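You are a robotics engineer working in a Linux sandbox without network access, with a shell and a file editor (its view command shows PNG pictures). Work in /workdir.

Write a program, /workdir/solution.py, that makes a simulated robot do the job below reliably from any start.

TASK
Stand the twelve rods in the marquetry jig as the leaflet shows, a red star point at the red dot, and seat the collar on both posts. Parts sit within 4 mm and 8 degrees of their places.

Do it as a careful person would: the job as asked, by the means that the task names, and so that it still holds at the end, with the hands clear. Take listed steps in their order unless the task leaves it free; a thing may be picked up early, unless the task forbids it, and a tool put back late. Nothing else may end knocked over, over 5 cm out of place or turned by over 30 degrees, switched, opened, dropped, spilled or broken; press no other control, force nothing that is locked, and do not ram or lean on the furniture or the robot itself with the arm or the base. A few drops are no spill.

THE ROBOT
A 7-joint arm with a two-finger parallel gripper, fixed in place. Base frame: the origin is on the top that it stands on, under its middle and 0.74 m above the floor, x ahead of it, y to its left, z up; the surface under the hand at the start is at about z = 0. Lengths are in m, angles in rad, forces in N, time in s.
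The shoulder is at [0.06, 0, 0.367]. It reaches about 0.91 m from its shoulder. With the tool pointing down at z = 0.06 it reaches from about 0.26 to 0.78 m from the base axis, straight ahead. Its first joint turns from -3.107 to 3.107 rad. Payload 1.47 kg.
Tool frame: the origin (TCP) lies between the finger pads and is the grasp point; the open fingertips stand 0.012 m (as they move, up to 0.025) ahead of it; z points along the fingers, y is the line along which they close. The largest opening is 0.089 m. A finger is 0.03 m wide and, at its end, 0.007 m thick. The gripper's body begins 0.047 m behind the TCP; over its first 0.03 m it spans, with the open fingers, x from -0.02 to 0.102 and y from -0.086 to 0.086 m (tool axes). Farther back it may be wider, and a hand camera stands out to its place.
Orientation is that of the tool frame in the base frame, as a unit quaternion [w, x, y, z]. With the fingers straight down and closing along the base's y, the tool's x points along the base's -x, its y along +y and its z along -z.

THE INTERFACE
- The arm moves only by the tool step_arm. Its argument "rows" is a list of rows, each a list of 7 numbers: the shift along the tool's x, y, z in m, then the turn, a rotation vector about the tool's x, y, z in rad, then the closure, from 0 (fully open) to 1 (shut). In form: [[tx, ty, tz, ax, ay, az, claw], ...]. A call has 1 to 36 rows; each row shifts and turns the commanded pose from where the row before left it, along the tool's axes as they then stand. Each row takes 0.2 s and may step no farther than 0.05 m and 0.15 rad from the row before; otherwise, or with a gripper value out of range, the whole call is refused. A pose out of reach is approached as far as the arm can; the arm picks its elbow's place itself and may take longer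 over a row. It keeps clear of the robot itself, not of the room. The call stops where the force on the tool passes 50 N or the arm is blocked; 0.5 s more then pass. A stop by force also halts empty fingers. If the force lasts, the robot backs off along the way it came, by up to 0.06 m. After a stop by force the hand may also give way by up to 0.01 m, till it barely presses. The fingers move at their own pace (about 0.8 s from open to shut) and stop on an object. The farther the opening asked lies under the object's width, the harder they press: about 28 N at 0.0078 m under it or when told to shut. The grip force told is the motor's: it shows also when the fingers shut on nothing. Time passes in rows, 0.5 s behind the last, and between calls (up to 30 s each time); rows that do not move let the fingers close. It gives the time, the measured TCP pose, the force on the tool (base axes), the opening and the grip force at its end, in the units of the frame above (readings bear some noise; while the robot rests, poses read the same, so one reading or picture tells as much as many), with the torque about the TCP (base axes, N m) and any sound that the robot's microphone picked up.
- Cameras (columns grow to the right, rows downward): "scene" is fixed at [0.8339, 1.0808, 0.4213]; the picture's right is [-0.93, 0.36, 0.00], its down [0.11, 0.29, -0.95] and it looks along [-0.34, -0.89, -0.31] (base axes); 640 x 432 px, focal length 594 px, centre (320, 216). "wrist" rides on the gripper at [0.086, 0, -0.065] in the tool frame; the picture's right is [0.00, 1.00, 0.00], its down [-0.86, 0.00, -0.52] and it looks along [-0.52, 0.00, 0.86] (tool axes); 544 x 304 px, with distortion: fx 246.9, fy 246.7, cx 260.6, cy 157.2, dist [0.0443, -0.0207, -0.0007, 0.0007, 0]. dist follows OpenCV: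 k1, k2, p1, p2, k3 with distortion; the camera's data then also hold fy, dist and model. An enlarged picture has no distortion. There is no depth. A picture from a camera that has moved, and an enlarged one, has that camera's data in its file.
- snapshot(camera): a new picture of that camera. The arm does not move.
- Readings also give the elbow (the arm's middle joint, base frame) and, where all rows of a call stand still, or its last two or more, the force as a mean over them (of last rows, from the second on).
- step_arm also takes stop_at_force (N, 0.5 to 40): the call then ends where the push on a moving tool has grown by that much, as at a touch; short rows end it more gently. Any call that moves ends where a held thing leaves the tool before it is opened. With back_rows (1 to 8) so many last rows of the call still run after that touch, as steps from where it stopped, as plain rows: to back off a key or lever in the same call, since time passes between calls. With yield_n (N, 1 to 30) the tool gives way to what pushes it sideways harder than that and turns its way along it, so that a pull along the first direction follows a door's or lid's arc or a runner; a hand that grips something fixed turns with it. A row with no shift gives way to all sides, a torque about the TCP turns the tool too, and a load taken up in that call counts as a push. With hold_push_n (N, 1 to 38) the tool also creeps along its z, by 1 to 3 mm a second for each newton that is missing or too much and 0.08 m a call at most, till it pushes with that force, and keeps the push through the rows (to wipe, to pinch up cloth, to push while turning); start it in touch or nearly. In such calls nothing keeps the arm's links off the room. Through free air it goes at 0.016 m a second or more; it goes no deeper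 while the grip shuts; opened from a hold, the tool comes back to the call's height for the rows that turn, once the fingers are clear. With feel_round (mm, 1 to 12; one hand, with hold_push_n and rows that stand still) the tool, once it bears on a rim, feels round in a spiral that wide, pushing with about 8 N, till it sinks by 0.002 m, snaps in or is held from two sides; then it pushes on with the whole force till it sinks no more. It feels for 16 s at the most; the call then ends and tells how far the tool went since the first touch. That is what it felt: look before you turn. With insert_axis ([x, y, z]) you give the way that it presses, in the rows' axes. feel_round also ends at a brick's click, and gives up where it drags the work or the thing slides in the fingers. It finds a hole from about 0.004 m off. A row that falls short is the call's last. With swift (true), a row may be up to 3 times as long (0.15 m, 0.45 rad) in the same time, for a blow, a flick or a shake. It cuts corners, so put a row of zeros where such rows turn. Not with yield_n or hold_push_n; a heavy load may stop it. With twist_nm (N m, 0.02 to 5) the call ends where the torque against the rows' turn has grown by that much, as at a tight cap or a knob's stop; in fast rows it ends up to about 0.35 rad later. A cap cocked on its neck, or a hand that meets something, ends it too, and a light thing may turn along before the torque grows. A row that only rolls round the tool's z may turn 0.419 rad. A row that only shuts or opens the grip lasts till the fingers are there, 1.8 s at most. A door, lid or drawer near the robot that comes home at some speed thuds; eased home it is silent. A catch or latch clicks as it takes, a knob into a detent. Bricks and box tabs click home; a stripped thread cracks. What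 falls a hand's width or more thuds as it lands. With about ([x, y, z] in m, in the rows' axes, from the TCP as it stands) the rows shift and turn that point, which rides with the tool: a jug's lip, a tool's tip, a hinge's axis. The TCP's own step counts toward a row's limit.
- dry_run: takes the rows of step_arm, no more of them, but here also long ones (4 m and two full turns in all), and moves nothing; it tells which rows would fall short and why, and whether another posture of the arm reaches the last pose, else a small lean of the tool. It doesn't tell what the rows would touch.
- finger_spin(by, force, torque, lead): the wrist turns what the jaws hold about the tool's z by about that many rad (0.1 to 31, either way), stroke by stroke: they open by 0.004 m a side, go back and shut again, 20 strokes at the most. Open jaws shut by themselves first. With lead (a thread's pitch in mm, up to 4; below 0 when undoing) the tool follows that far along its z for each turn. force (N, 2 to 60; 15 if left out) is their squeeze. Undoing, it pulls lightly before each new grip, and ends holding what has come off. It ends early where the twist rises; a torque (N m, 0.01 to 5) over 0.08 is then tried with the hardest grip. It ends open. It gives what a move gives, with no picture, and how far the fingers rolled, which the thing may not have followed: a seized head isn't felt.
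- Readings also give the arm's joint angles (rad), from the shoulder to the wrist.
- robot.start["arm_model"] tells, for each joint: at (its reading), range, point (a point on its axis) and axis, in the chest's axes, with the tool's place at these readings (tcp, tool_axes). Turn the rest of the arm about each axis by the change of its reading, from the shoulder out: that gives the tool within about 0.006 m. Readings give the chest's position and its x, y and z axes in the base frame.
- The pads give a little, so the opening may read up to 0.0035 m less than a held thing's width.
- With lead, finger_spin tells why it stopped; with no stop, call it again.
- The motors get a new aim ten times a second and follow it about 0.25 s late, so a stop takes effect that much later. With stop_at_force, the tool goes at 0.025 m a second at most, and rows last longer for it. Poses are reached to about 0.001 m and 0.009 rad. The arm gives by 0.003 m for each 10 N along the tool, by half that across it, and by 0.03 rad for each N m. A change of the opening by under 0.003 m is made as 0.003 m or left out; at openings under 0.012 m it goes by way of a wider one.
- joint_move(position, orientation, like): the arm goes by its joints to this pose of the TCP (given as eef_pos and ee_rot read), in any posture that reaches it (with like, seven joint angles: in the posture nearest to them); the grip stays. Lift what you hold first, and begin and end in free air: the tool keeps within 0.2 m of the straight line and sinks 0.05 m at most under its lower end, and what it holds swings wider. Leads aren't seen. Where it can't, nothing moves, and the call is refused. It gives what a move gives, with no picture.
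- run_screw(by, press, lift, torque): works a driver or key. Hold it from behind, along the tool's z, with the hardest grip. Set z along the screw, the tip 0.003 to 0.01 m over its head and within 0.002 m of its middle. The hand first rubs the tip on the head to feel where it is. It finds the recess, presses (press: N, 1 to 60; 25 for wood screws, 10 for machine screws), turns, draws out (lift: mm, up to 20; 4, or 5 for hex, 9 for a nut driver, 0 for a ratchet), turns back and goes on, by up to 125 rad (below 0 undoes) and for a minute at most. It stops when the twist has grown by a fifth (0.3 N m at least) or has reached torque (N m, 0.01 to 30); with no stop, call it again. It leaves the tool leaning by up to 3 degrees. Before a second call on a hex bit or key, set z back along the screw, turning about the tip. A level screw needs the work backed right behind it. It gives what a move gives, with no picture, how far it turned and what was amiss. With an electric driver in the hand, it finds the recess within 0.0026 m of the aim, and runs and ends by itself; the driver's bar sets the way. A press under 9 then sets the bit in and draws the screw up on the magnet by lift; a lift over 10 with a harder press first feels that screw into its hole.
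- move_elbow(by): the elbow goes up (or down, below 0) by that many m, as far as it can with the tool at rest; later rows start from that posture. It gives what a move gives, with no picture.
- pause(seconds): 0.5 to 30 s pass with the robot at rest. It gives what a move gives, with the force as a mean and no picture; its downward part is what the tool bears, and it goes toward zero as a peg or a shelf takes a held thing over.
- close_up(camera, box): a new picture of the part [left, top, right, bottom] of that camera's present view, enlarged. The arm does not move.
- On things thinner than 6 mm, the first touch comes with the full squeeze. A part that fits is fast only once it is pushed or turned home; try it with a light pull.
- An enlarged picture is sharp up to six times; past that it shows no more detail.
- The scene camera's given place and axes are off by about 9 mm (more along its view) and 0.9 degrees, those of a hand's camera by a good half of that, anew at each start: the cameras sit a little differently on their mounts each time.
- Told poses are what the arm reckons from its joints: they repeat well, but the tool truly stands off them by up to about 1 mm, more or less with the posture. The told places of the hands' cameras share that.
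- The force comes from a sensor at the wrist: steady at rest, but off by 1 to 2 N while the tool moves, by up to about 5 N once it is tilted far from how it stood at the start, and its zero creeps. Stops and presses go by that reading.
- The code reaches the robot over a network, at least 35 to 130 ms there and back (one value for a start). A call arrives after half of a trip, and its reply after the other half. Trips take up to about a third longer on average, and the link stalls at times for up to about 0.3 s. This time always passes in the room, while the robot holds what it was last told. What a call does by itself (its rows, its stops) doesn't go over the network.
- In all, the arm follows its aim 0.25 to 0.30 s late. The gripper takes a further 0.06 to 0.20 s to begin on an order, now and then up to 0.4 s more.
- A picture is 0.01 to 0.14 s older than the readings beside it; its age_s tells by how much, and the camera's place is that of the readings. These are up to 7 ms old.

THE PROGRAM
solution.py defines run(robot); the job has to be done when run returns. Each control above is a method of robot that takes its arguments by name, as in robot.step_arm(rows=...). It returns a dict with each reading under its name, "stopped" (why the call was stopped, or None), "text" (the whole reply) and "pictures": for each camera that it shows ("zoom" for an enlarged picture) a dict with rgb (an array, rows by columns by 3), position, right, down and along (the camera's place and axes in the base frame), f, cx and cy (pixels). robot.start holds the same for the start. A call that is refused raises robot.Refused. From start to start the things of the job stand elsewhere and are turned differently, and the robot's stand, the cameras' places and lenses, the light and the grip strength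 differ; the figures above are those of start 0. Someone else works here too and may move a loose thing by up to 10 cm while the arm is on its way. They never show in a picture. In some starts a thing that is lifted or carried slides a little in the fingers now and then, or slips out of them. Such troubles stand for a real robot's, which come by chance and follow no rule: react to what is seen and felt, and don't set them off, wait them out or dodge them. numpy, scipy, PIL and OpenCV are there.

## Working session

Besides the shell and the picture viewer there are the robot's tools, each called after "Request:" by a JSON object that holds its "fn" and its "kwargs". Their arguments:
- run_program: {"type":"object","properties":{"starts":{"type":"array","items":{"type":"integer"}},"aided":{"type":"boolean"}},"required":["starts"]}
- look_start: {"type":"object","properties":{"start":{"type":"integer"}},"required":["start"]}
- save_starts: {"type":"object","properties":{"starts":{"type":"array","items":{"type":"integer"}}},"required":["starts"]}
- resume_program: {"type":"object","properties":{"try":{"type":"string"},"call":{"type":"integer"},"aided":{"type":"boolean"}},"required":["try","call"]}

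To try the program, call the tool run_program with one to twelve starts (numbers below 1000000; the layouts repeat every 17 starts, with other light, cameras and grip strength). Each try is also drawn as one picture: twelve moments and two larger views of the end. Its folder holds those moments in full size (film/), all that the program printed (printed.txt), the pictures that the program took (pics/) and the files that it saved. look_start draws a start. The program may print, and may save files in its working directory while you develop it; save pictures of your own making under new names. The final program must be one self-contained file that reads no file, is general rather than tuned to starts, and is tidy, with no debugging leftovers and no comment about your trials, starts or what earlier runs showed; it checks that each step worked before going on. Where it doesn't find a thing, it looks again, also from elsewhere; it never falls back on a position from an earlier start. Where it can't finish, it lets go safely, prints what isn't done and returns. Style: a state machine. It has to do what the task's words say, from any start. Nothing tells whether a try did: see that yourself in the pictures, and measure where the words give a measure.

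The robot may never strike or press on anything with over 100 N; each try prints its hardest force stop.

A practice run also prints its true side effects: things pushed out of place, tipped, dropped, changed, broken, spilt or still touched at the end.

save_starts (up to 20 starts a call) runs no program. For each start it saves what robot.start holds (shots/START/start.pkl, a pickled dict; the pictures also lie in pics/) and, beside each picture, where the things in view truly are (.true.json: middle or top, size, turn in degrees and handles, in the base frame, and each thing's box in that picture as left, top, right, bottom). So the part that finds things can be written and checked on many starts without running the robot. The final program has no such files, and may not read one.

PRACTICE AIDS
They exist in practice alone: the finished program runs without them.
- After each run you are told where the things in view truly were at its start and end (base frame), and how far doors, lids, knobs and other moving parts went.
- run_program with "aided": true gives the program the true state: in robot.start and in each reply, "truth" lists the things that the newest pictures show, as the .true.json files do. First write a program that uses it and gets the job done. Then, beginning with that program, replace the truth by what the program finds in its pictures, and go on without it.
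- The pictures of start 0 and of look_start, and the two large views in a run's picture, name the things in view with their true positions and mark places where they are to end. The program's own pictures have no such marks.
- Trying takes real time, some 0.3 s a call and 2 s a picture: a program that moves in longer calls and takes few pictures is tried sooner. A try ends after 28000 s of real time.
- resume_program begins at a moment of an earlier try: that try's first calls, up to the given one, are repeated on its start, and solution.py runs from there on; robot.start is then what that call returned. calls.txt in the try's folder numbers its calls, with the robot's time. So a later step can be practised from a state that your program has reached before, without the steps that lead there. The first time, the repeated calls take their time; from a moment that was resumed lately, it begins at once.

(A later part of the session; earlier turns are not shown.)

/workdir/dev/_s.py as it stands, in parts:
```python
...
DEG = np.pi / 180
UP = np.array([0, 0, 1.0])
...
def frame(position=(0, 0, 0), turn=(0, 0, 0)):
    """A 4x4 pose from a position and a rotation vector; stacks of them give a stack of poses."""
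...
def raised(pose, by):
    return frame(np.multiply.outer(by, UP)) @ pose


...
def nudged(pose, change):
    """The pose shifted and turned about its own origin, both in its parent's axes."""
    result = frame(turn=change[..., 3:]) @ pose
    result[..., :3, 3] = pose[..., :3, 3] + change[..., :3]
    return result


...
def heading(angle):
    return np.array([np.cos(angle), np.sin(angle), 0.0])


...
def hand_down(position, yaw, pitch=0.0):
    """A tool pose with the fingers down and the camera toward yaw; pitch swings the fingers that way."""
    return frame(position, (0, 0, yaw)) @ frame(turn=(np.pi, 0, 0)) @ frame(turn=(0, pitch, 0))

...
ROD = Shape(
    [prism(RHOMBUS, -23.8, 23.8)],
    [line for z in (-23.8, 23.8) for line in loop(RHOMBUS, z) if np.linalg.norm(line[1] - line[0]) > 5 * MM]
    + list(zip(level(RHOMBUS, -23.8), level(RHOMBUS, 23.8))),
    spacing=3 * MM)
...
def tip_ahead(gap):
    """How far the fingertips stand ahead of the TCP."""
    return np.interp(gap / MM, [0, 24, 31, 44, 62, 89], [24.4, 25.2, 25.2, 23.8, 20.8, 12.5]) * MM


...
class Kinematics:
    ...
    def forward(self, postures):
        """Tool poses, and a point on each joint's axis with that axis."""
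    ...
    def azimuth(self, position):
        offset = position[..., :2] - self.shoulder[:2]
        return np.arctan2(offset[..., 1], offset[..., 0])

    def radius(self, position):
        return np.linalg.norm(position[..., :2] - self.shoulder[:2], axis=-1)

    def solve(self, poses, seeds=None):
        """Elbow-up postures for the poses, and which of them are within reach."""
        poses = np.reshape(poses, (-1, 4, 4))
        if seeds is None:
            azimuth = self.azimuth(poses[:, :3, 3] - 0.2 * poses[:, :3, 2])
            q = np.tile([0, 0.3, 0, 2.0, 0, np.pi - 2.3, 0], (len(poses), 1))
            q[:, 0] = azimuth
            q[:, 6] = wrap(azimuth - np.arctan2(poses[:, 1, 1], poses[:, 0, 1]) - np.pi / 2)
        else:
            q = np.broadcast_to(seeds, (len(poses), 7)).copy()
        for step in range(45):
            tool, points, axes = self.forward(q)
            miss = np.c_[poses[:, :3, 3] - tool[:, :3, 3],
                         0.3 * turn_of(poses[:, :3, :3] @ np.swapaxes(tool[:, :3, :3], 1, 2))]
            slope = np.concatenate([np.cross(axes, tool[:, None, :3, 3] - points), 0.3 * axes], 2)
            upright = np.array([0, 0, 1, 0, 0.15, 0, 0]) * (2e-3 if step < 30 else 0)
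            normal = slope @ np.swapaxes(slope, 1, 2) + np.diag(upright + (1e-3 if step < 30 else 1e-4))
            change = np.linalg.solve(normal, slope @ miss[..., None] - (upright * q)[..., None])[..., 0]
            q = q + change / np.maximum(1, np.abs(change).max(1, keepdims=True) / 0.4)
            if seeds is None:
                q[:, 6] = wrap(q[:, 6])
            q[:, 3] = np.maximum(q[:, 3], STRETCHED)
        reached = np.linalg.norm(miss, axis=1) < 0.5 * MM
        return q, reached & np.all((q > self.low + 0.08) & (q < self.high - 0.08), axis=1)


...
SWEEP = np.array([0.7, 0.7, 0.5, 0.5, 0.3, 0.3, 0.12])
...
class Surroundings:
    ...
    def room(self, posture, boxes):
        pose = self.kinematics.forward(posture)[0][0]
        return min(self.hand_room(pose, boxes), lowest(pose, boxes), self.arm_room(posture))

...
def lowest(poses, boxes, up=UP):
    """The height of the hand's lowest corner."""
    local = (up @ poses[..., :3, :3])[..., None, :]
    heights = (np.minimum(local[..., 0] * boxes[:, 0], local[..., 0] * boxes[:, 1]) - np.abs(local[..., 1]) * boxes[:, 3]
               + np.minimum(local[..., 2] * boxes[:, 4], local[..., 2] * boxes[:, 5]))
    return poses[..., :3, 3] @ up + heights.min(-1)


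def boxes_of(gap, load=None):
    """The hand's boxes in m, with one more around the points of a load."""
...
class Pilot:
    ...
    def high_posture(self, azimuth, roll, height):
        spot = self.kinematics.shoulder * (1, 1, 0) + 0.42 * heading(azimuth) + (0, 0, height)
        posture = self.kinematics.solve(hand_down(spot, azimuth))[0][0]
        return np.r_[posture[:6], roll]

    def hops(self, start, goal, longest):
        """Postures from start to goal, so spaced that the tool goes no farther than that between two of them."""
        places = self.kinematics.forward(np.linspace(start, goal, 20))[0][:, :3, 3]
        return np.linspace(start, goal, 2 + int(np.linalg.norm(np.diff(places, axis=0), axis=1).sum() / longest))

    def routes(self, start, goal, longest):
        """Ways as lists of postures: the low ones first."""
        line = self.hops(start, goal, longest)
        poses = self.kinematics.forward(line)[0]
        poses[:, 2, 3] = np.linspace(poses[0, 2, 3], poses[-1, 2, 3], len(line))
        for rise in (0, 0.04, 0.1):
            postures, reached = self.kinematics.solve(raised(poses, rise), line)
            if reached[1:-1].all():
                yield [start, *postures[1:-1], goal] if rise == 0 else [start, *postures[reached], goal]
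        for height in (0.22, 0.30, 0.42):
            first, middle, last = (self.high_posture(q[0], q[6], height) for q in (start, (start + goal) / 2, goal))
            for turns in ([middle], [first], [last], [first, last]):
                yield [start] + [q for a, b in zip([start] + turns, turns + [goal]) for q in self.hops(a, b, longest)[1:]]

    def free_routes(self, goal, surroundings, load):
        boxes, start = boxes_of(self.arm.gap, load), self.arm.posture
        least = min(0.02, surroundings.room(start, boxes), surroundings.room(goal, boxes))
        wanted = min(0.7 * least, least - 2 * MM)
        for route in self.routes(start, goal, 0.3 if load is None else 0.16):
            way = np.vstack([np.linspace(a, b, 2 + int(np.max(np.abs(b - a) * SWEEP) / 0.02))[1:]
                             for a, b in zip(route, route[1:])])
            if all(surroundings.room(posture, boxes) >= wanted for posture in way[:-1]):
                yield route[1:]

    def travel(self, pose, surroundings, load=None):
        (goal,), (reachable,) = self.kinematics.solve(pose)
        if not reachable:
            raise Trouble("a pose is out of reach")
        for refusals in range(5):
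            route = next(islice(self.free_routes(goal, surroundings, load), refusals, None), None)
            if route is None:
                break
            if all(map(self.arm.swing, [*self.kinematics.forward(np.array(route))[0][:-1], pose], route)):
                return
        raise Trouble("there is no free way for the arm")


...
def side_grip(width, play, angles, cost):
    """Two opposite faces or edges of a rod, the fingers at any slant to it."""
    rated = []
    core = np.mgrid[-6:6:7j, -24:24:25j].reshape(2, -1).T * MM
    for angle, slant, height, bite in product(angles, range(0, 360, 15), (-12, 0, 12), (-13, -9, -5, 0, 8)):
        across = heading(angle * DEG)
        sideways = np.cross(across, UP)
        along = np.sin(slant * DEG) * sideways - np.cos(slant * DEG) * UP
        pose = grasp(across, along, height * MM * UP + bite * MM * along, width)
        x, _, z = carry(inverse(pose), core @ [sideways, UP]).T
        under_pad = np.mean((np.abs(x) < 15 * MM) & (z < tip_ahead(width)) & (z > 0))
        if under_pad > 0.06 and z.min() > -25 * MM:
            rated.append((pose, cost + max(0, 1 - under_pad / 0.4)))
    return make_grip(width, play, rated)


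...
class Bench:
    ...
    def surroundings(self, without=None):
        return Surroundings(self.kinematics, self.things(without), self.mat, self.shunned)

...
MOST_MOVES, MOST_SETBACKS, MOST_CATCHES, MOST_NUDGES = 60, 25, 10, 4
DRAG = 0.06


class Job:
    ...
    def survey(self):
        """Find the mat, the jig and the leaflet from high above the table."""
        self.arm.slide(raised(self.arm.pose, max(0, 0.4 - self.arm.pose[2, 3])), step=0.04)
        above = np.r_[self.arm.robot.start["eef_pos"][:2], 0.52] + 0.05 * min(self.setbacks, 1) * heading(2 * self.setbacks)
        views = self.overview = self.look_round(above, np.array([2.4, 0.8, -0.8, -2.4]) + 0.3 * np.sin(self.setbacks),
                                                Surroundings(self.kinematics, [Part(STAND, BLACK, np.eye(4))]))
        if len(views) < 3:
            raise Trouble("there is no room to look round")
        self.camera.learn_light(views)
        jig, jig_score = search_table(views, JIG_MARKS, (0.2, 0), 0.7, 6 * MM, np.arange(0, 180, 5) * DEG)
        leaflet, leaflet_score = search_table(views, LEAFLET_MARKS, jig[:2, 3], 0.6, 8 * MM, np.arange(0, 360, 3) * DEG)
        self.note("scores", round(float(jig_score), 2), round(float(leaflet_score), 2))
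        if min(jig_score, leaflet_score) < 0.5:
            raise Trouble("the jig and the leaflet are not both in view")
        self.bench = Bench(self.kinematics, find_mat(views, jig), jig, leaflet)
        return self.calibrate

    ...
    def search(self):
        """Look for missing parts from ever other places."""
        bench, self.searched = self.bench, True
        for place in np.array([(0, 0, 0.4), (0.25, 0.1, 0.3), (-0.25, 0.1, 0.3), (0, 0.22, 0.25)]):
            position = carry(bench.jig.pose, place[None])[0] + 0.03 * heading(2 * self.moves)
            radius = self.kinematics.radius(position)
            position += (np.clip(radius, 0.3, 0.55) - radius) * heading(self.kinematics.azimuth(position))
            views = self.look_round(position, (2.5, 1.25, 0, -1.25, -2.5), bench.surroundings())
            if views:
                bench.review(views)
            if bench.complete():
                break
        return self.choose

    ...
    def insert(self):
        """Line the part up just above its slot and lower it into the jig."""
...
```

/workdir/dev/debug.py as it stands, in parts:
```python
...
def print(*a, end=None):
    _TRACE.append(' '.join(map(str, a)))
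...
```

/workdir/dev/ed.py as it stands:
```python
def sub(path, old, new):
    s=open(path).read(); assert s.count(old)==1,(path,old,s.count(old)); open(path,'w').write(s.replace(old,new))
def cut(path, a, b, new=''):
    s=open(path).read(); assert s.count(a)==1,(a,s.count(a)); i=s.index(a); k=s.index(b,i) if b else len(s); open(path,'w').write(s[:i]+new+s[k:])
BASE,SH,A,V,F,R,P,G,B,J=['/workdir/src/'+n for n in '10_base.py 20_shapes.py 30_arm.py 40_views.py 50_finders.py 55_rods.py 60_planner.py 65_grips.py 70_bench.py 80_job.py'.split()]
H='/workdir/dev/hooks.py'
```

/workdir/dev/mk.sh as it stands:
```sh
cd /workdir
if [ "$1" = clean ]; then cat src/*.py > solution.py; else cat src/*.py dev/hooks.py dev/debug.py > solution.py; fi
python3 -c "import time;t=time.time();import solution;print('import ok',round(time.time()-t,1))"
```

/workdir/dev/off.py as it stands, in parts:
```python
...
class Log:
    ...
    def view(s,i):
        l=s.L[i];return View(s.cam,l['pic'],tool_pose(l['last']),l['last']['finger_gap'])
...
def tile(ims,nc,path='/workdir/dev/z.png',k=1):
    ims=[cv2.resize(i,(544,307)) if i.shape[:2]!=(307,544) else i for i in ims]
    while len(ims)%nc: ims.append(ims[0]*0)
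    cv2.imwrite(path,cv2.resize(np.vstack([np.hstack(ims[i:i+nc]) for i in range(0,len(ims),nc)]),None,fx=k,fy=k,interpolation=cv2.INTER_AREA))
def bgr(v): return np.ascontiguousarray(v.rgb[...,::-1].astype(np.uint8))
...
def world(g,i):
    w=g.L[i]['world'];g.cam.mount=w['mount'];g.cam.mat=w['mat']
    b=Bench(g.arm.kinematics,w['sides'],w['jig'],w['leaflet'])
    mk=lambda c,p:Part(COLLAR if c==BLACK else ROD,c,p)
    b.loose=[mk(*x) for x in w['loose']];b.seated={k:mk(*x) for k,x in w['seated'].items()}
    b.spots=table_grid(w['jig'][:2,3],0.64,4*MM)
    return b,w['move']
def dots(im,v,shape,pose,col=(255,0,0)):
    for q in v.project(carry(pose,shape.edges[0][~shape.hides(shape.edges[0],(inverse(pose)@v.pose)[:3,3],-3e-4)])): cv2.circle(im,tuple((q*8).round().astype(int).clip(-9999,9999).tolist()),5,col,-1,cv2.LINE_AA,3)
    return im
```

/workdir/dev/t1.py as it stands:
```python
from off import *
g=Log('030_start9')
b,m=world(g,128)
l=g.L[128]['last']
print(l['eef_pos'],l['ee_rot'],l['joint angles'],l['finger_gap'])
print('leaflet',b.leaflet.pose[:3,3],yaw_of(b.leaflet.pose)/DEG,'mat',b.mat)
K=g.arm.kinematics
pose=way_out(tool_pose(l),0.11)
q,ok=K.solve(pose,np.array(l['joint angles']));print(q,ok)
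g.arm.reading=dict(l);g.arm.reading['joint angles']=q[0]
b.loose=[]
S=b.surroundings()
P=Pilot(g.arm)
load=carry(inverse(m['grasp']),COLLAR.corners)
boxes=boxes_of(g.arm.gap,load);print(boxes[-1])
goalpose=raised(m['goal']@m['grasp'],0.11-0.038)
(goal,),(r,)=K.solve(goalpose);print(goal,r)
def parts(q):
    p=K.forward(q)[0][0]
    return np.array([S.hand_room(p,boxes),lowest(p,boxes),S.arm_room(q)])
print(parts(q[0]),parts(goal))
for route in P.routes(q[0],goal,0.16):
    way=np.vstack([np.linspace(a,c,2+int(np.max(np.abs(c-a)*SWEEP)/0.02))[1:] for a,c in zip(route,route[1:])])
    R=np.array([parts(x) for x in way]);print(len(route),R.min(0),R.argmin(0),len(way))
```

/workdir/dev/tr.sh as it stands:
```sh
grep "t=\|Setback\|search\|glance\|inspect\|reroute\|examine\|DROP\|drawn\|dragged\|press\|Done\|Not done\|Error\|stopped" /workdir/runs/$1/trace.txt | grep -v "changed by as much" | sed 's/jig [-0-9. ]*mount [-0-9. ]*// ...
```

```bash
cd /workdir && sh dev/tr.sh 030_start7 130; echo; sh dev/tr.sh 030_start8 130
```

```text
[32] t=37 slot 0 brown rod at 0.625 0.051 0.025 tilt 0 -> 0.546 0.120 0.037 w 24/40 lean 0/0 effort 0.0
   [41] step_arm stopped: stopped in row 4: the held thing left the tool; the commande F [-0.4, -0.2, -0.3]
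Setback: the part slipped out.
[47] glance: missing [0, 0, 0, 0] seated 0 log 20
[53] examine: missing [0, 0, 0, 0] seated 0 log 23
[53] t=75 slot 0 brown rod at 0.364 0.074 0.025 tilt 0 -> 0.546 0.120 0.037 w 24/40 lean 0/0 effort 0.0
[86] t=113 slot 1 brown rod at 0.480 -0.073 0.025 tilt 0 -> 0.517 0.090 0.037 w 24/40 lean 0/0 effort 0.2
[98] inspect: missing [0, 0, 0, 0] seated 1 log 35
[98] t=131 slot 1 brown rod at 0.310 -0.014 0.025 tilt 0 -> 0.517 0.090 0.037 w 24/40 lean 0/0 effort 1.1
[131] t=169 slot 2 brown rod at 0.518 -0.118 0.025 tilt 0 -> 0.476 0.101 0.037 w 24/40 lean 0/0 effort 0.4
Setback: the part slipped out.
[148] glance: missing [0, 0, 0, 0] seated 2 log 47
[148] t=191 slot 2 brown rod at 0.621 0.387 0.025 tilt 0 -> 0.476 0.101 0.037 w 24/40 lean 0/0 effort 0.4
   [158] step_arm stopped: stopped in row 5: the held thing left the tool; the commande F [-0.4, -0.4, 0.0]
Setback: the part slipped out.
[164] glance: missing [0, 0, 0, 0] seated 2 log 52
[164] t=211 slot 2 brown rod at 0.619 0.384 0.025 tilt 0 -> 0.476 0.101 0.037 w 24/40 lean 0/0 effort 0.4
[198] t=249 slot None brown rod at 0.788 0.204 0.025 tilt 0 -> 0.486 0.351 0.025 w 24/40 lean 15/15 effort 0.1
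[215] t=284 slot 3 brown rod at 0.486 0.351 0.025 tilt 0 -> 0.535 0.160 0.037 w 24/40 lean 0/0 effort 0.3
   [224] step_arm stopped: stopped in row 5: the held thing left the tool; the commande F [-0.2, -0.1, 0.0]
Setback: the part slipped out.
[230] glance: missing [0, 0, 0, 0] seated 3 log 66
[230] t=305 slot None brown rod at 0.662 0.068 0.012 tilt 90 -> 0.306 0.271 0.025 w 24/31 lean 36/70 effort 2.7
[248] t=335 slot 3 brown rod at 0.306 0.271 0.025 tilt 0 -> 0.535 0.160 0.037 w 24/40 lean 0/0 effort 0.3
[260] reroute: missing [1, 0, 0, 0] seated 3 log 72
[267] t=365 slot 3 brown rod at 0.386 0.271 0.025 tilt 0 -> 0.535 0.160 0.037 w 24/40 lean 0/0 effort 0.3
[300] t=398 slot None brown rod at 0.484 0.384 0.012 tilt 90 -> 0.426 0.391 0.025 w 24/31 lean 36/70 effort 2.7
[315] t=428 slot 4 brown rod at 0.426 0.391 0.025 tilt 0 -> 0.495 0.171 0.037 w 24/40 lean 0/0 effort 0.1
[348] t=470 slot None brown rod at 0.549 -0.076 0.012 tilt 90 -> 0.366 0.251 0.012 w 50/64 lean 10/10 effort -0.1
[364] t=500 slot None brown rod at 0.366 0.251 0.012 tilt 90 -> 0.366 0.311 0.025 w 24/31 lean 36/70 effort 2.7
[378] t=526 slot 5 brown rod at 0.366 0.311 0.025 tilt 0 -> 0.465 0.142 0.037 w 24/40 lean 0/0 effort 1.9
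[411] t=565 slot 6 red rod at 0.398 -0.004 0.025 tilt 0 -> 0.489 0.148 0.037 w 24/40 lean 0/0 effort 3.9
[423] reroute: missing [0, 1, 0, 0] seated 6 log 103
[430] t=601 slot 6 red rod at 0.656 0.218 0.025 tilt 0 -> 0.489 0.148 0.037 w 24/40 lean 0/0 effort 3.9
[442] reroute: missing [0, 1, 0, 0] seated 6 log 107
[449] t=628 slot 6 red rod at 0.386 0.271 0.025 tilt 0 -> 0.489 0.148 0.037 w 24/40 lean 0/0 effort 3.9
   [486|115] drawn 6 [-2.5  0.5] [ 1.4 -1.6  2.4]
[489] t=677 slot 7 red rod at 0.486 0.351 0.025 tilt 0 -> 0.499 0.107 0.037 w 24/40 lean 0/0 effort 3.9
[501] reroute: missing [0, 1, 0, 0] seated 7 log 120
[508] t=708 slot 7 red rod at 0.366 0.251 0.025 tilt 0 -> 0.499 0.107 0.037 w 24/40 lean 0/0 effort 3.9
[538] t=738 slot None red rod at 0.733 0.312 0.025 tilt 0 -> 0.486 0.351 0.025 w 24/40 lean 15/15 effort 0.1
   [547] step_arm stopped: stopped in row 5: the held thing left the tool; the commande F [-0.5, 0.5, 0.2]
Setback: the part slipped out.
[553] glance: missing [0, 0, 0, 0] seated 8 log 131
[553] t=764 slot None red rod at 0.739 0.309 0.025 tilt 0 -> 0.486 0.351 0.025 w 24/40 lean 15/15 effort 0.1
[568] t=796 slot 8 red rod at 0.486 0.351 0.025 tilt 0 -> 0.529 0.137 0.037 w 24/40 lean 0/0 effort 3.9
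[598] t=832 slot None yellow rod at 0.266 0.019 0.025 tilt 0 -> 0.346 0.251 0.025 w 24/40 lean 15/15 effort 0.1
[613] t=864 slot 9 yellow rod at 0.346 0.251 0.025 tilt 0 -> 0.512 0.154 0.037 w 24/40 lean 0/0 effort 3.9
[643] t=897 slot None yellow rod at 0.237 -0.094 0.025 tilt 0 -> 0.266 -0.309 0.025 w 24/40 lean 15/15 effort 0.1
[659] t=926 slot 10 yellow rod at 0.266 -0.309 0.025 tilt 0 -> 0.482 0.124 0.037 w 24/40 lean 0/0 effort 3.9
[693] t=962 slot None yellow rod at 0.609 0.477 0.025 tilt 0 -> 0.486 0.371 0.025 w 24/40 lean 15/15 effort 0.1
[708] t=994 slot 11 yellow rod at 0.486 0.371 0.025 tilt 0 -> 0.523 0.113 0.037 w 24/40 lean 0/0 effort 3.9
[744] examine: missing [0, 0, 0, 0] seated 12 log 170
[744] t=1036 slot 12 collar at 0.418 -0.210 0.000 tilt 0 -> 0.506 0.131 0.038 w 24/38 lean 0/0 effort 0.5
[789] examine: missing [0, 0, 0, 0] seated 13 log 181
Done: twelve rods stand in the jig and the collar is seated.

[31] t=35 slot 0 brown rod at 0.366 -0.080 0.025 tilt 0 -> 0.476 0.049 0.037 w 24/40 lean 0/0 effort -0.0
   [41] joint_move stopped: the held thing left the tool; the commanded pose is now the  F [-0.1, 0.5, 0.2]
Setback: the held thing left the tool; the commanded pose is now the measured one.
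[47] glance: missing [0, 0, 0, 0] seated 0 log 20
[53] examine: missing [0, 0, 0, 0] seated 0 log 23
[53] t=75 slot 0 brown rod at 0.604 0.024 0.025 tilt 0 -> 0.476 0.049 0.037 w 24/40 lean 0/0 effort -0.0
[85] t=115 slot 1 brown rod at 0.284 -0.124 0.025 tilt 0 -> 0.446 0.019 0.037 w 24/40 lean 0/0 effort 0.2
[97] reroute: missing [1, 0, 0, 0] seated 1 log 34
[103] t=149 slot 1 brown rod at 0.595 -0.000 0.025 tilt 0 -> 0.446 0.019 0.037 w 24/40 lean 0/0 effort 0.2
   [113] joint_move stopped: the held thing left the tool; the commanded pose is now the  F [-0.6, 0.5, -0.3]
Setback: the held thing left the tool; the commanded pose is now the measured one.
[119] glance: missing [0, 0, 0, 0] seated 1 log 39
[125] examine: missing [0, 0, 0, 0] seated 1 log 42
[125] t=177 slot 1 brown rod at 0.590 -0.001 0.025 tilt 0 -> 0.446 0.019 0.037 w 24/40 lean 0/0 effort 0.2
[157] t=215 slot 2 brown rod at 0.665 0.174 0.025 tilt 0 -> 0.406 0.030 0.037 w 24/40 lean 0/0 effort 0.4
[169] reroute: missing [1, 0, 0, 0] seated 2 log 53
[176] t=250 slot 2 brown rod at 0.395 -0.180 0.025 tilt 0 -> 0.406 0.030 0.037 w 24/40 lean 0/0 effort 0.4
[209] t=288 slot 3 brown rod at 0.481 0.341 0.025 tilt 0 -> 0.465 0.090 0.037 w 24/40 lean 0/0 effort 0.3
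   [221] joint_move stopped: the held thing left the tool; the commanded pose is now the  F [-0.4, -0.1, -0.2]
Setback: the held thing left the tool; the commanded pose is now the measured one.
[227] glance: missing [0, 0, 0, 0] seated 3 log 65
[233] examine: missing [0, 0, 0, 0] seated 3 log 68
[233] t=322 slot None brown rod at 0.437 -0.075 0.012 tilt 90 -> 0.195 -0.360 0.025 w 24/31 lean 36/70 effort 2.8
[242] inspect: missing [0, 0, 0, 0] seated 3 log 72 STRAY 0.442 -0.077 0.018 tilt 75 | true-own -0.8 0.7 0.4 yaw 0.9 tilt 105
[242] t=336 slot None brown rod at 0.442 -0.077 0.018 tilt 75 -> 0.395 -0.160 0.025 w 24/40 lean 50/30 effort 2.8
[263] examine: missing [0, 0, 0, 0] seated 3 log 77
[263] t=379 slot 3 brown rod at 0.395 -0.160 0.025 tilt 0 -> 0.465 0.090 0.037 w 24/40 lean 0/0 effort 0.3
[296] t=416 slot None brown rod at 0.196 -0.167 0.025 tilt 0 -> 0.195 -0.360 0.025 w 24/40 lean 15/15 effort 0.1
[312] t=448 slot 4 brown rod at 0.195 -0.360 0.025 tilt 0 -> 0.424 0.100 0.037 w 24/40 lean 0/0 effort 0.1
[347] t=488 slot None brown rod at 0.517 0.187 0.012 tilt 90 -> 0.535 0.280 0.012 w 24/40 lean 30/30 effort 1.3
Setback: the grip missed.
[360] glance: missing [0, 0, 0, 0] seated 5 log 97
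[360] t=514 slot None brown rod at 0.515 0.183 0.012 tilt 90 -> 0.495 0.360 0.012 w 24/40 lean 30/30 effort 1.3
Setback: the grip missed.
[373] glance: missing [0, 0, 0, 0] seated 5 log 101
[373] t=536 slot None brown rod at 0.513 0.177 0.012 tilt 90 -> 0.535 0.280 0.012 w 24/40 lean 30/30 effort 1.3
Setback: the grip missed.
[386] glance: missing [0, 0, 0, 0] seated 5 log 105
[386] t=560 slot None brown rod at 0.513 0.178 0.012 tilt 90 -> 0.415 0.380 0.025 w 24/31 lean 36/70 effort 5.5
[401] t=587 slot 5 brown rod at 0.415 0.380 0.025 tilt 0 -> 0.395 0.071 0.037 w 24/40 lean 0/0 effort 1.9
[435] t=628 slot 6 red rod at 0.551 0.153 0.025 tilt 0 -> 0.418 0.077 0.037 w 24/40 lean 0/0 effort 3.9
[464] t=661 slot 7 red rod at 0.543 -0.102 0.025 tilt 0 -> 0.429 0.037 0.037 w 24/40 lean 0/0 effort 3.9
   [501|129] drawn 7 [-3.6  0. ] [0.6 1.7 3.2]
   [511|131] drawn 7 [-1.6 -0.3] [0.1 1.9 3.3]
[514] t=725 slot 8 red rod at 0.414 0.259 0.025 tilt 0 -> 0.459 0.066 0.037 w 24/40 lean 0/0 effort 3.9
[544] t=760 slot 9 yellow rod at 0.704 0.257 0.025 tilt 0 -> 0.441 0.083 0.037 w 24/40 lean 0/0 effort 3.9
[576] t=798 slot 10 yellow rod at 0.218 -0.230 0.025 tilt 0 -> 0.412 0.054 0.037 w 24/40 lean 0/0 effort 3.9
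[608] t=834 slot None yellow rod at 0.259 -0.049 0.025 tilt 0 -> 0.395 -0.160 0.025 w 24/40 lean 15/15 effort 0.1
[623] t=863 slot 11 yellow rod at 0.395 -0.160 0.025 tilt 0 -> 0.452 0.043 0.037 w 24/40 lean 0/0 effort 3.9
[661] examine: missing [0, 0, 0, 0] seated 12 log 165
[661] t=905 slot 12 collar at 0.365 -0.327 0.000 tilt 0 -> 0.435 0.060 0.038 w 24/38 lean 0/0 effort 0.5
[703] examine: missing [0, 0, 0, 0] seated 13 log 175
Done: twelve rods stand in the jig and the collar is seated.
```

```bash
cd /workdir && python3 - <<'E'
import json,glob,numpy as np
for s in (5,12):
    T={}
    for f in glob.glob(f'shots/{s}/**/*.true.json',recursive=True):
        d=json.load(open(f))
        for t in (d if isinstance(d,list) else d.get('things',d)):
            T[(t['name'],tuple(t['centre']))]=t
    print(s)
    for (n,c),t in T.items(): print('  ',n,c,'az',round(np.degrees(np.arctan2(c[1],c[0]-0.06))),'r',round(np.hypot(c[1],c[0]-0.06),2))
E
ls shots/5 shots/5/*/; sed -n '/\[347\]/,/\[401\]/p' runs/030_start8/trace.txt | cut -c1-200
```

```text
5
   red marquetry rod (0.245, 0.531, 0.025) az 71 r 0.56
   yellow marquetry rod (0.174, 0.109, 0.025) az 44 r 0.16
   red marquetry rod (0.268, 0.619, 0.025) az 71 r 0.65
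   yellow marquetry rod (0.173, 0.668, 0.025) az 80 r 0.68
   red marquetry rod (0.24, 0.217, 0.025) az 50 r 0.28
   yellow marquetry rod (0.284, 0.077, 0.025) az 19 r 0.24
   brown marquetry rod (0.124, 0.524, 0.025) az 83 r 0.53
   brown marquetry rod (0.313, 0.548, 0.025) az 65 r 0.6
   brown marquetry rod (0.358, 0.726, 0.025) az 68 r 0.78
   brown marquetry rod (0.101, 0.356, 0.025) az 83 r 0.36
   brown marquetry rod (0.335, 0.172, 0.025) az 32 r 0.32
   clamping collar (0.489, 0.073, 0.007) az 10 r 0.44
12
   red marquetry rod (0.07, 0.442, 0.025) az 89 r 0.44
   yellow marquetry rod (0.171, 0.101, 0.025) az 42 r 0.15
   red marquetry rod (0.513, 0.602, 0.025) az 53 r 0.75
   yellow marquetry rod (0.2, 0.773, 0.025) az 80 r 0.79
   red marquetry rod (0.423, 0.273, 0.025) az 37 r 0.45
   yellow marquetry rod (0.246, -0.037, 0.025) az -11 r 0.19
   brown marquetry rod (0.282, 0.586, 0.025) az 69 r 0.63
   brown marquetry rod (0.249, 0.504, 0.025) az 69 r 0.54
   brown marquetry rod (0.335, 0.686, 0.025) az 68 r 0.74
   brown marquetry rod (0.254, 0.212, 0.025) az 48 r 0.29
   brown marquetry rod (0.173, 0.033, 0.025) az 16 r 0.12
   brown marquetry rod (0.305, 0.107, 0.025) az 24 r 0.27
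   clamping collar (0.413, 0.031, 0.007) az 5 r 0.35
shots/5:
pics
start.pkl

shots/5/pics/:
000_scene.json
000_scene.png
000_scene.true.json
000_wrist.json
000_wrist.png
000_wrist.true.json
[347] t=488 slot None brown rod at 0.517 0.187 0.012 tilt 90 -> 0.535 0.280 0.012 w 24/40 lean 30/30 effort 1.3
   [350|94] sight sup 0.76 | true-own -0.5 -0.1 0.2 yaw 0.4 tilt 90
   [352|95] sight sup 0.71 | true-own -0.8 -0.3 0.2 yaw 0.1 tilt 90
Setback: the grip missed.
[360] glance: jig 0.4351 0.0600 45.24 mount 4.3 5.2 -1.7 missing [0, 0, 0, 0] seated 5 log 97
[360] t=514 slot None brown rod at 0.515 0.183 0.012 tilt 90 -> 0.495 0.360 0.012 w 24/40 lean 30/30 effort 1.3
   [363|98] sight sup 0.76 | true-own 1.3 -2.2 0.2 yaw -0.5 tilt 90
   [365|99] sight sup 0.73 | true-own 0.5 -0.4 0.2 yaw -0.3 tilt 90
Setback: the grip missed.
[373] glance: jig 0.4351 0.0600 45.24 mount 4.3 5.2 -1.7 missing [0, 0, 0, 0] seated 5 log 101
[373] t=536 slot None brown rod at 0.513 0.177 0.012 tilt 90 -> 0.535 0.280 0.012 w 24/40 lean 30/30 effort 1.3
   [376|102] sight sup 0.72 | true-own -1.5 0.6 0.2 yaw -0.1 tilt 90
   [378|103] sight sup 0.77 | true-own -1.1 0.3 0.2 yaw -0.3 tilt 90
Setback: the grip missed.
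[386] glance: jig 0.4351 0.0600 45.24 mount 4.3 5.2 -1.7 missing [0, 0, 0, 0] seated 5 log 105
[386] t=560 slot None brown rod at 0.513 0.178 0.012 tilt 90 -> 0.415 0.380 0.025 w 24/31 lean 36/70 effort 5.5
   [389|106] sight sup 0.80 | true-own 0.4 0.3 0.2 yaw -0.9 tilt 90
   [391|107] sight sup 0.73 | true-own -0.3 0.6 0.2 yaw -0.2 tilt 90
   [398|107] set down 0.7
[401] t=587 slot 5 brown rod at 0.415 0.380 0.025 tilt 0 -> 0.395 0.071 0.037 w 24/40 lean 0/0 effort 1.9
```

Request:
{"fn": "look_start", "kwargs": {"start": 5}}

```text
time: 0.0
eef_pos: [-0.0628, 0.4537, 0.2758]
ee_rot: [0.0, 0.001, 1.0, -0.001]
contact_force: [0.0, 0.0, 0.0]
torque: [0.0, 0.0, 0.0]
finger_gap: 0.0889
finger_force: 0.1
joint angles: [1.744, 0.059, 0.093, 2.124, -0.005, 0.96, -1.302]
elbow: [0.043, 0.068, 0.656]
chest position: [0.0002, -0.0001, 0.367]
chest axes: [[1.0, -0.0002, 0.0], [0.0002, 1.0, 0.0], [0.0, 0.0, 1.0]]
pictures: runs/031_start5/pics/000_scene.png, runs/031_start5/pics/000_wrist.png
```

View /workdir/runs/031_start5/pics/000_scene.png

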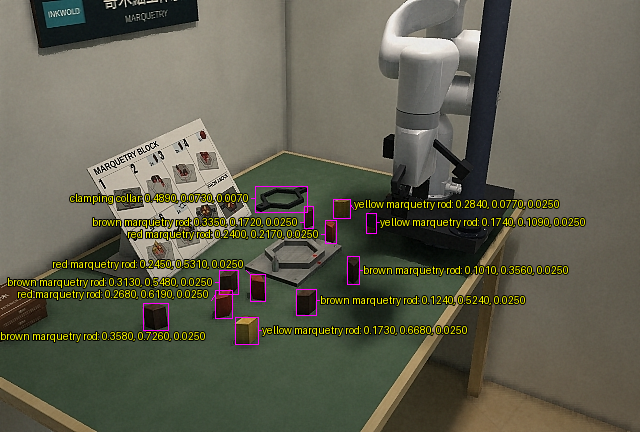

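```bash
cd /workdir/dev && cat > t3.py <<'E'
from off import *
g=Log('030_start8')
ims=[]
for i in (95,99,103):
    b,m=world(g,i); v=g.view(i)
    pick=m['pose']@m['grasp']
    print(i,g.L[i]['tag'],'grasp in rod frame',m['grasp'][:3,3]*1e3,'\n',m['grasp'][:3,:3],'\n pick axes\n',pick[:3,:3],'tip z',(pick@frame((0,0,tip_ahead(0.024))))[2,3], 'lowest',lowest(pick,boxes_of(0.04)),lowest(pick,boxes_of(0.024)))
    ims.append(dots(bgr(v),v,ROD,m['pose']))
tile(ims,3)
E
python3 t3.py; sed -n '351,357p' ../runs/030_start8/calls.txt
```

```text
95 352:look_close/sight/approach grasp in rod frame [ 26.144  15.094 -12.   ] 
 [[ 0.     0.5   -0.866]
 [ 0.    -0.866 -0.5  ]
 [-1.     0.    -0.   ]] 
 pick axes
 [[-0.888  0.399 -0.23 ]
 [ 0.46   0.769 -0.444]
 [-0.    -0.5   -0.866]] tip z 0.016150312064345963 lowest 0.003489690532629347 0.0066503120643459646
99 365:look_close/sight/approach grasp in rod frame [26.144 15.094 -0.   ] 
 [[ 0.    -0.5   -0.866]
 [ 0.     0.866 -0.5  ]
 [ 1.     0.     0.   ]] 
 pick axes
 [[ 0.895 -0.387 -0.223]
 [-0.446 -0.775 -0.447]
 [ 0.     0.5   -0.866]] tip z 0.016150312064345963 lowest 0.003489690532629347 0.0066503120643459646
103 378:look_close/sight/approach grasp in rod frame [26.144 15.094  0.   ] 
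 [[ 0.     0.5   -0.866]
 [ 0.    -0.866 -0.5  ]
 [-1.     0.    -0.   ]] 
 pick axes
 [[-0.891  0.392 -0.227]
 [ 0.453  0.772 -0.446]
 [-0.    -0.5   -0.866]] tip z 0.016150312064345963 lowest 0.003489690532629368 0.006650312064345985
351 498.9 s step_arm
352 499.0 s close_up
353 501.5 s step_arm
354 503.0 s step_arm
355 504.9 s step_arm
356 508.3 s step_arm
357 510.1 s joint_move
```

```bash
cd /workdir && python3 - <<'E'
import sys;sys.path.insert(0,'dev')
from ed import *
cut(P,'    def routes(self, start, goal, longest):','    def free_routes(','''    def detours(self, start, goal, longest):
        """Lists of postures to pass on the way: low and direct ones first, then high ones, then any."""
        line = self.hops(start, goal, longest)
        poses = self.kinematics.forward(line)[0]
        poses[:, 2, 3] = np.linspace(poses[0, 2, 3], poses[-1, 2, 3], len(line))
        for rise in (0, 0.04, 0.1, 0.2, 0.3):
            postures, reached = self.kinematics.solve(raised(poses, rise), line)
            if reached[1:-1].all():
                yield list(postures[reached] if rise else postures[1:-1])
        for height in (0.22, 0.30, 0.42):
            first, middle, last = (self.high_posture(q[0], q[6], height) for q in (start, (start + goal) / 2, goal))
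            yield from ([middle], [first], [last], [first, last])
        changes = np.random.default_rng(0).normal((0, 0, 0.15, 0, 0, 0), (0.08, 0.08, 0.08, 0, 0, 0.6), (80, 2, 6))
        for change in changes:
            postures, reached = self.kinematics.solve(nudged(poses[[0, -1]], change), line[[0, -1]])
            if reached.all():
                yield list(postures)

''')
cut(P,'        for route in self.routes(start, goal','    def travel(','''        longest = 0.3 if load is None else 0.16
        for detour in self.detours(start, goal, longest):
            route = [q for a, b in zip([start] + detour, detour + [goal]) for q in self.hops(a, b, 1.1 * longest)[1:]]
            way = np.vstack([np.linspace(a, b, 2 + int(np.max(np.abs(b - a) * SWEEP) / 0.02))[1:]
                             for a, b in zip([start] + route, route)])
            if all(surroundings.room(posture, boxes) >= wanted for posture in way[:-1]):
                yield route

''')
sub(G,'core = np.mgrid[-6:6:7j, -24:24:25j]','core = np.mgrid[-3:3:7j, -24:24:25j]')
sub(J,'''        above = np.r_[self.arm.robot.start["eef_pos"][:2], 0.52] + 0.05 * min(self.setbacks, 1) * heading(2 * self.setbacks)
        views''','''        start = np.array(self.arm.robot.start["eef_pos"]) + 0.05 * min(self.setbacks, 1) * heading(2 * self.setbacks)
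        above = self.kinematics.spot(self.kinematics.radius(start), min(self.kinematics.azimuth(start), CLEAR_OF_POLE), 0.52)
        views''')
sub(J,'DRAG = 0.06\n','DRAG = 0.06\nCLEAR_OF_POLE = 85 * DEG\n')
sub(A,'''    def solve(self, poses''','''    def spot(self, radius, azimuth, height):
        return self.shoulder * (1, 1, 0) + radius * heading(azimuth) + height * UP

    def solve(self, poses''')
sub(P,'''        spot = self.kinematics.shoulder * (1, 1, 0) + 0.42 * heading(azimuth) + (0, 0, height)
        posture = self.kinematics.solve(hand_down(spot, azimuth))[0][0]''','''        posture = self.kinematics.solve(hand_down(self.kinematics.spot(0.42, azimuth, height), azimuth))[0][0]''')
sub(J,'''            radius = self.kinematics.radius(position)
            position += (np.clip(radius, 0.3, 0.55) - radius) * heading(self.kinematics.azimuth(position))
''','''            position = self.kinematics.spot(np.clip(self.kinematics.radius(position), 0.3, 0.55),
                                            min(self.kinematics.azimuth(position), CLEAR_OF_POLE), position[2])
''')
E
cat dev/mc.py; sh dev/mk.sh; cd dev; sed -i 's/^for route in P.routes.*/for route in islice(P.free_routes(goal,S,load),4):\n    route=[q[0]]+route;print(K.forward(np.array(route))[0][:,:3,3].round(2).tolist())/' t1.py; python3 t1.py | tail -8
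```

```text
from off import *
import os
seed=int(sys.argv[1]);N=int(sys.argv[2]);rng=np.random.default_rng(seed)
W=[]
for run in ('026_start2','026_start0','024_start15','024_start13','024_start4','021_start6','021_start10'):
    g=Log(run);idx=[i for i,l in enumerate(g.L) if 'look_at_jig/check' in l['tag']][:11:2]
    for i in idx:
        b,m=world(g,i);b.spots=table_grid(b.jig.pose[:2,3],0.7,4*MM);b.spots[inside(b.mat,b.spots)<0.015]=np.nan;W.append((run,i,b))
    del g
bad=[];res={}
for n in range(N):
    run,i,b=W[rng.integers(len(W))];j=Job.__new__(Job);j.bench=b;j.kinematics=b.kinematics
    rods=[p for p in b.loose if p.shape is ROD];part=rods[rng.integers(len(rods))];keep=part.pose
    S=b.surroundings(part)
    while True:
        u=rng.uniform();xy=keep[:2,3]*(1-u)+b.jig.pose[:2,3]*u+rng.normal(size=2)*0.05
        pose=flat(*xy,rng.uniform(0,6.3))@(LYING if rng.uniform()<.7 else UPRIGHT)
        loc=carry(inverse(b.jig.pose),carry(pose,ROD.corners))
        if S.load_room(carry(pose,ROD.skin))>0.002 and inside(b.mat,pose[:3,3])>0.03 and not np.any((np.abs(loc[:,0])<.105)&(np.abs(loc[:,1])<.075)) and np.hypot(*xy)>0.15: break
    part.pose=pose;t=time.time()
    mv=j.staging_move([part]);kind='direct' if mv else None
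    if not mv:
        L=b.loose;b.loose=[part];mv=j.staging_move([part]);b.loose=L;kind='clear' if mv else 'none'
    if kind=='none':
        d=[S2.load_room(carry(pose,ROD.skin)) for S2 in (Surroundings(b.kinematics,[x]) for x in (b.jig,b.leaflet,b.stand))]
        print(run,i,xy,'up' if upright(part) else 'lying','r %.2f'%np.hypot(*xy),'jig/leaf/stand',np.array(d)*1e3,flush=True);bad.append((run,i,b.loose.index(part),pose))
    res[kind]=res.get(kind,0)+1;part.pose=keep
print(res);pickle.dump(bad,open(f'bad{seed}.pkl','wb'))
import ok 0.8
[[0.34, -0.16, 0.14], [0.35, -0.17, 0.23], [0.34, -0.16, 0.34], [0.42, -0.09, 0.34], [0.48, 0.0, 0.34], [0.51, 0.13, 0.34], [0.5, 0.26, 0.34], [0.51, 0.27, 0.23], [0.5, 0.26, 0.14]]
9 [0.041 0.11  0.014] [31 67 15] 68
[[0.34, -0.16, 0.14], [0.38, -0.13, 0.21], [0.4, -0.09, 0.29], [0.44, 0.02, 0.28], [0.43, 0.15, 0.26], [0.38, 0.28, 0.24], [0.5, 0.26, 0.14]]
7 [0.036 0.11  0.056] [ 6 63  0] 64
[[0.34, -0.16, 0.14], [0.37, -0.09, 0.19], [0.38, -0.02, 0.25], [0.44, 0.1, 0.32], [0.44, 0.23, 0.4], [0.48, 0.26, 0.27], [0.5, 0.26, 0.14]]
7 [0.037 0.11  0.052] [ 7 59  0] 60
[[0.34, -0.16, 0.14], [0.32, -0.19, 0.29], [0.41, -0.12, 0.3], [0.48, -0.01, 0.3], [0.51, 0.13, 0.29], [0.48, 0.29, 0.28], [0.5, 0.26, 0.14]]
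7 [0.049 0.11  0.025] [ 6 65 13] 66
```

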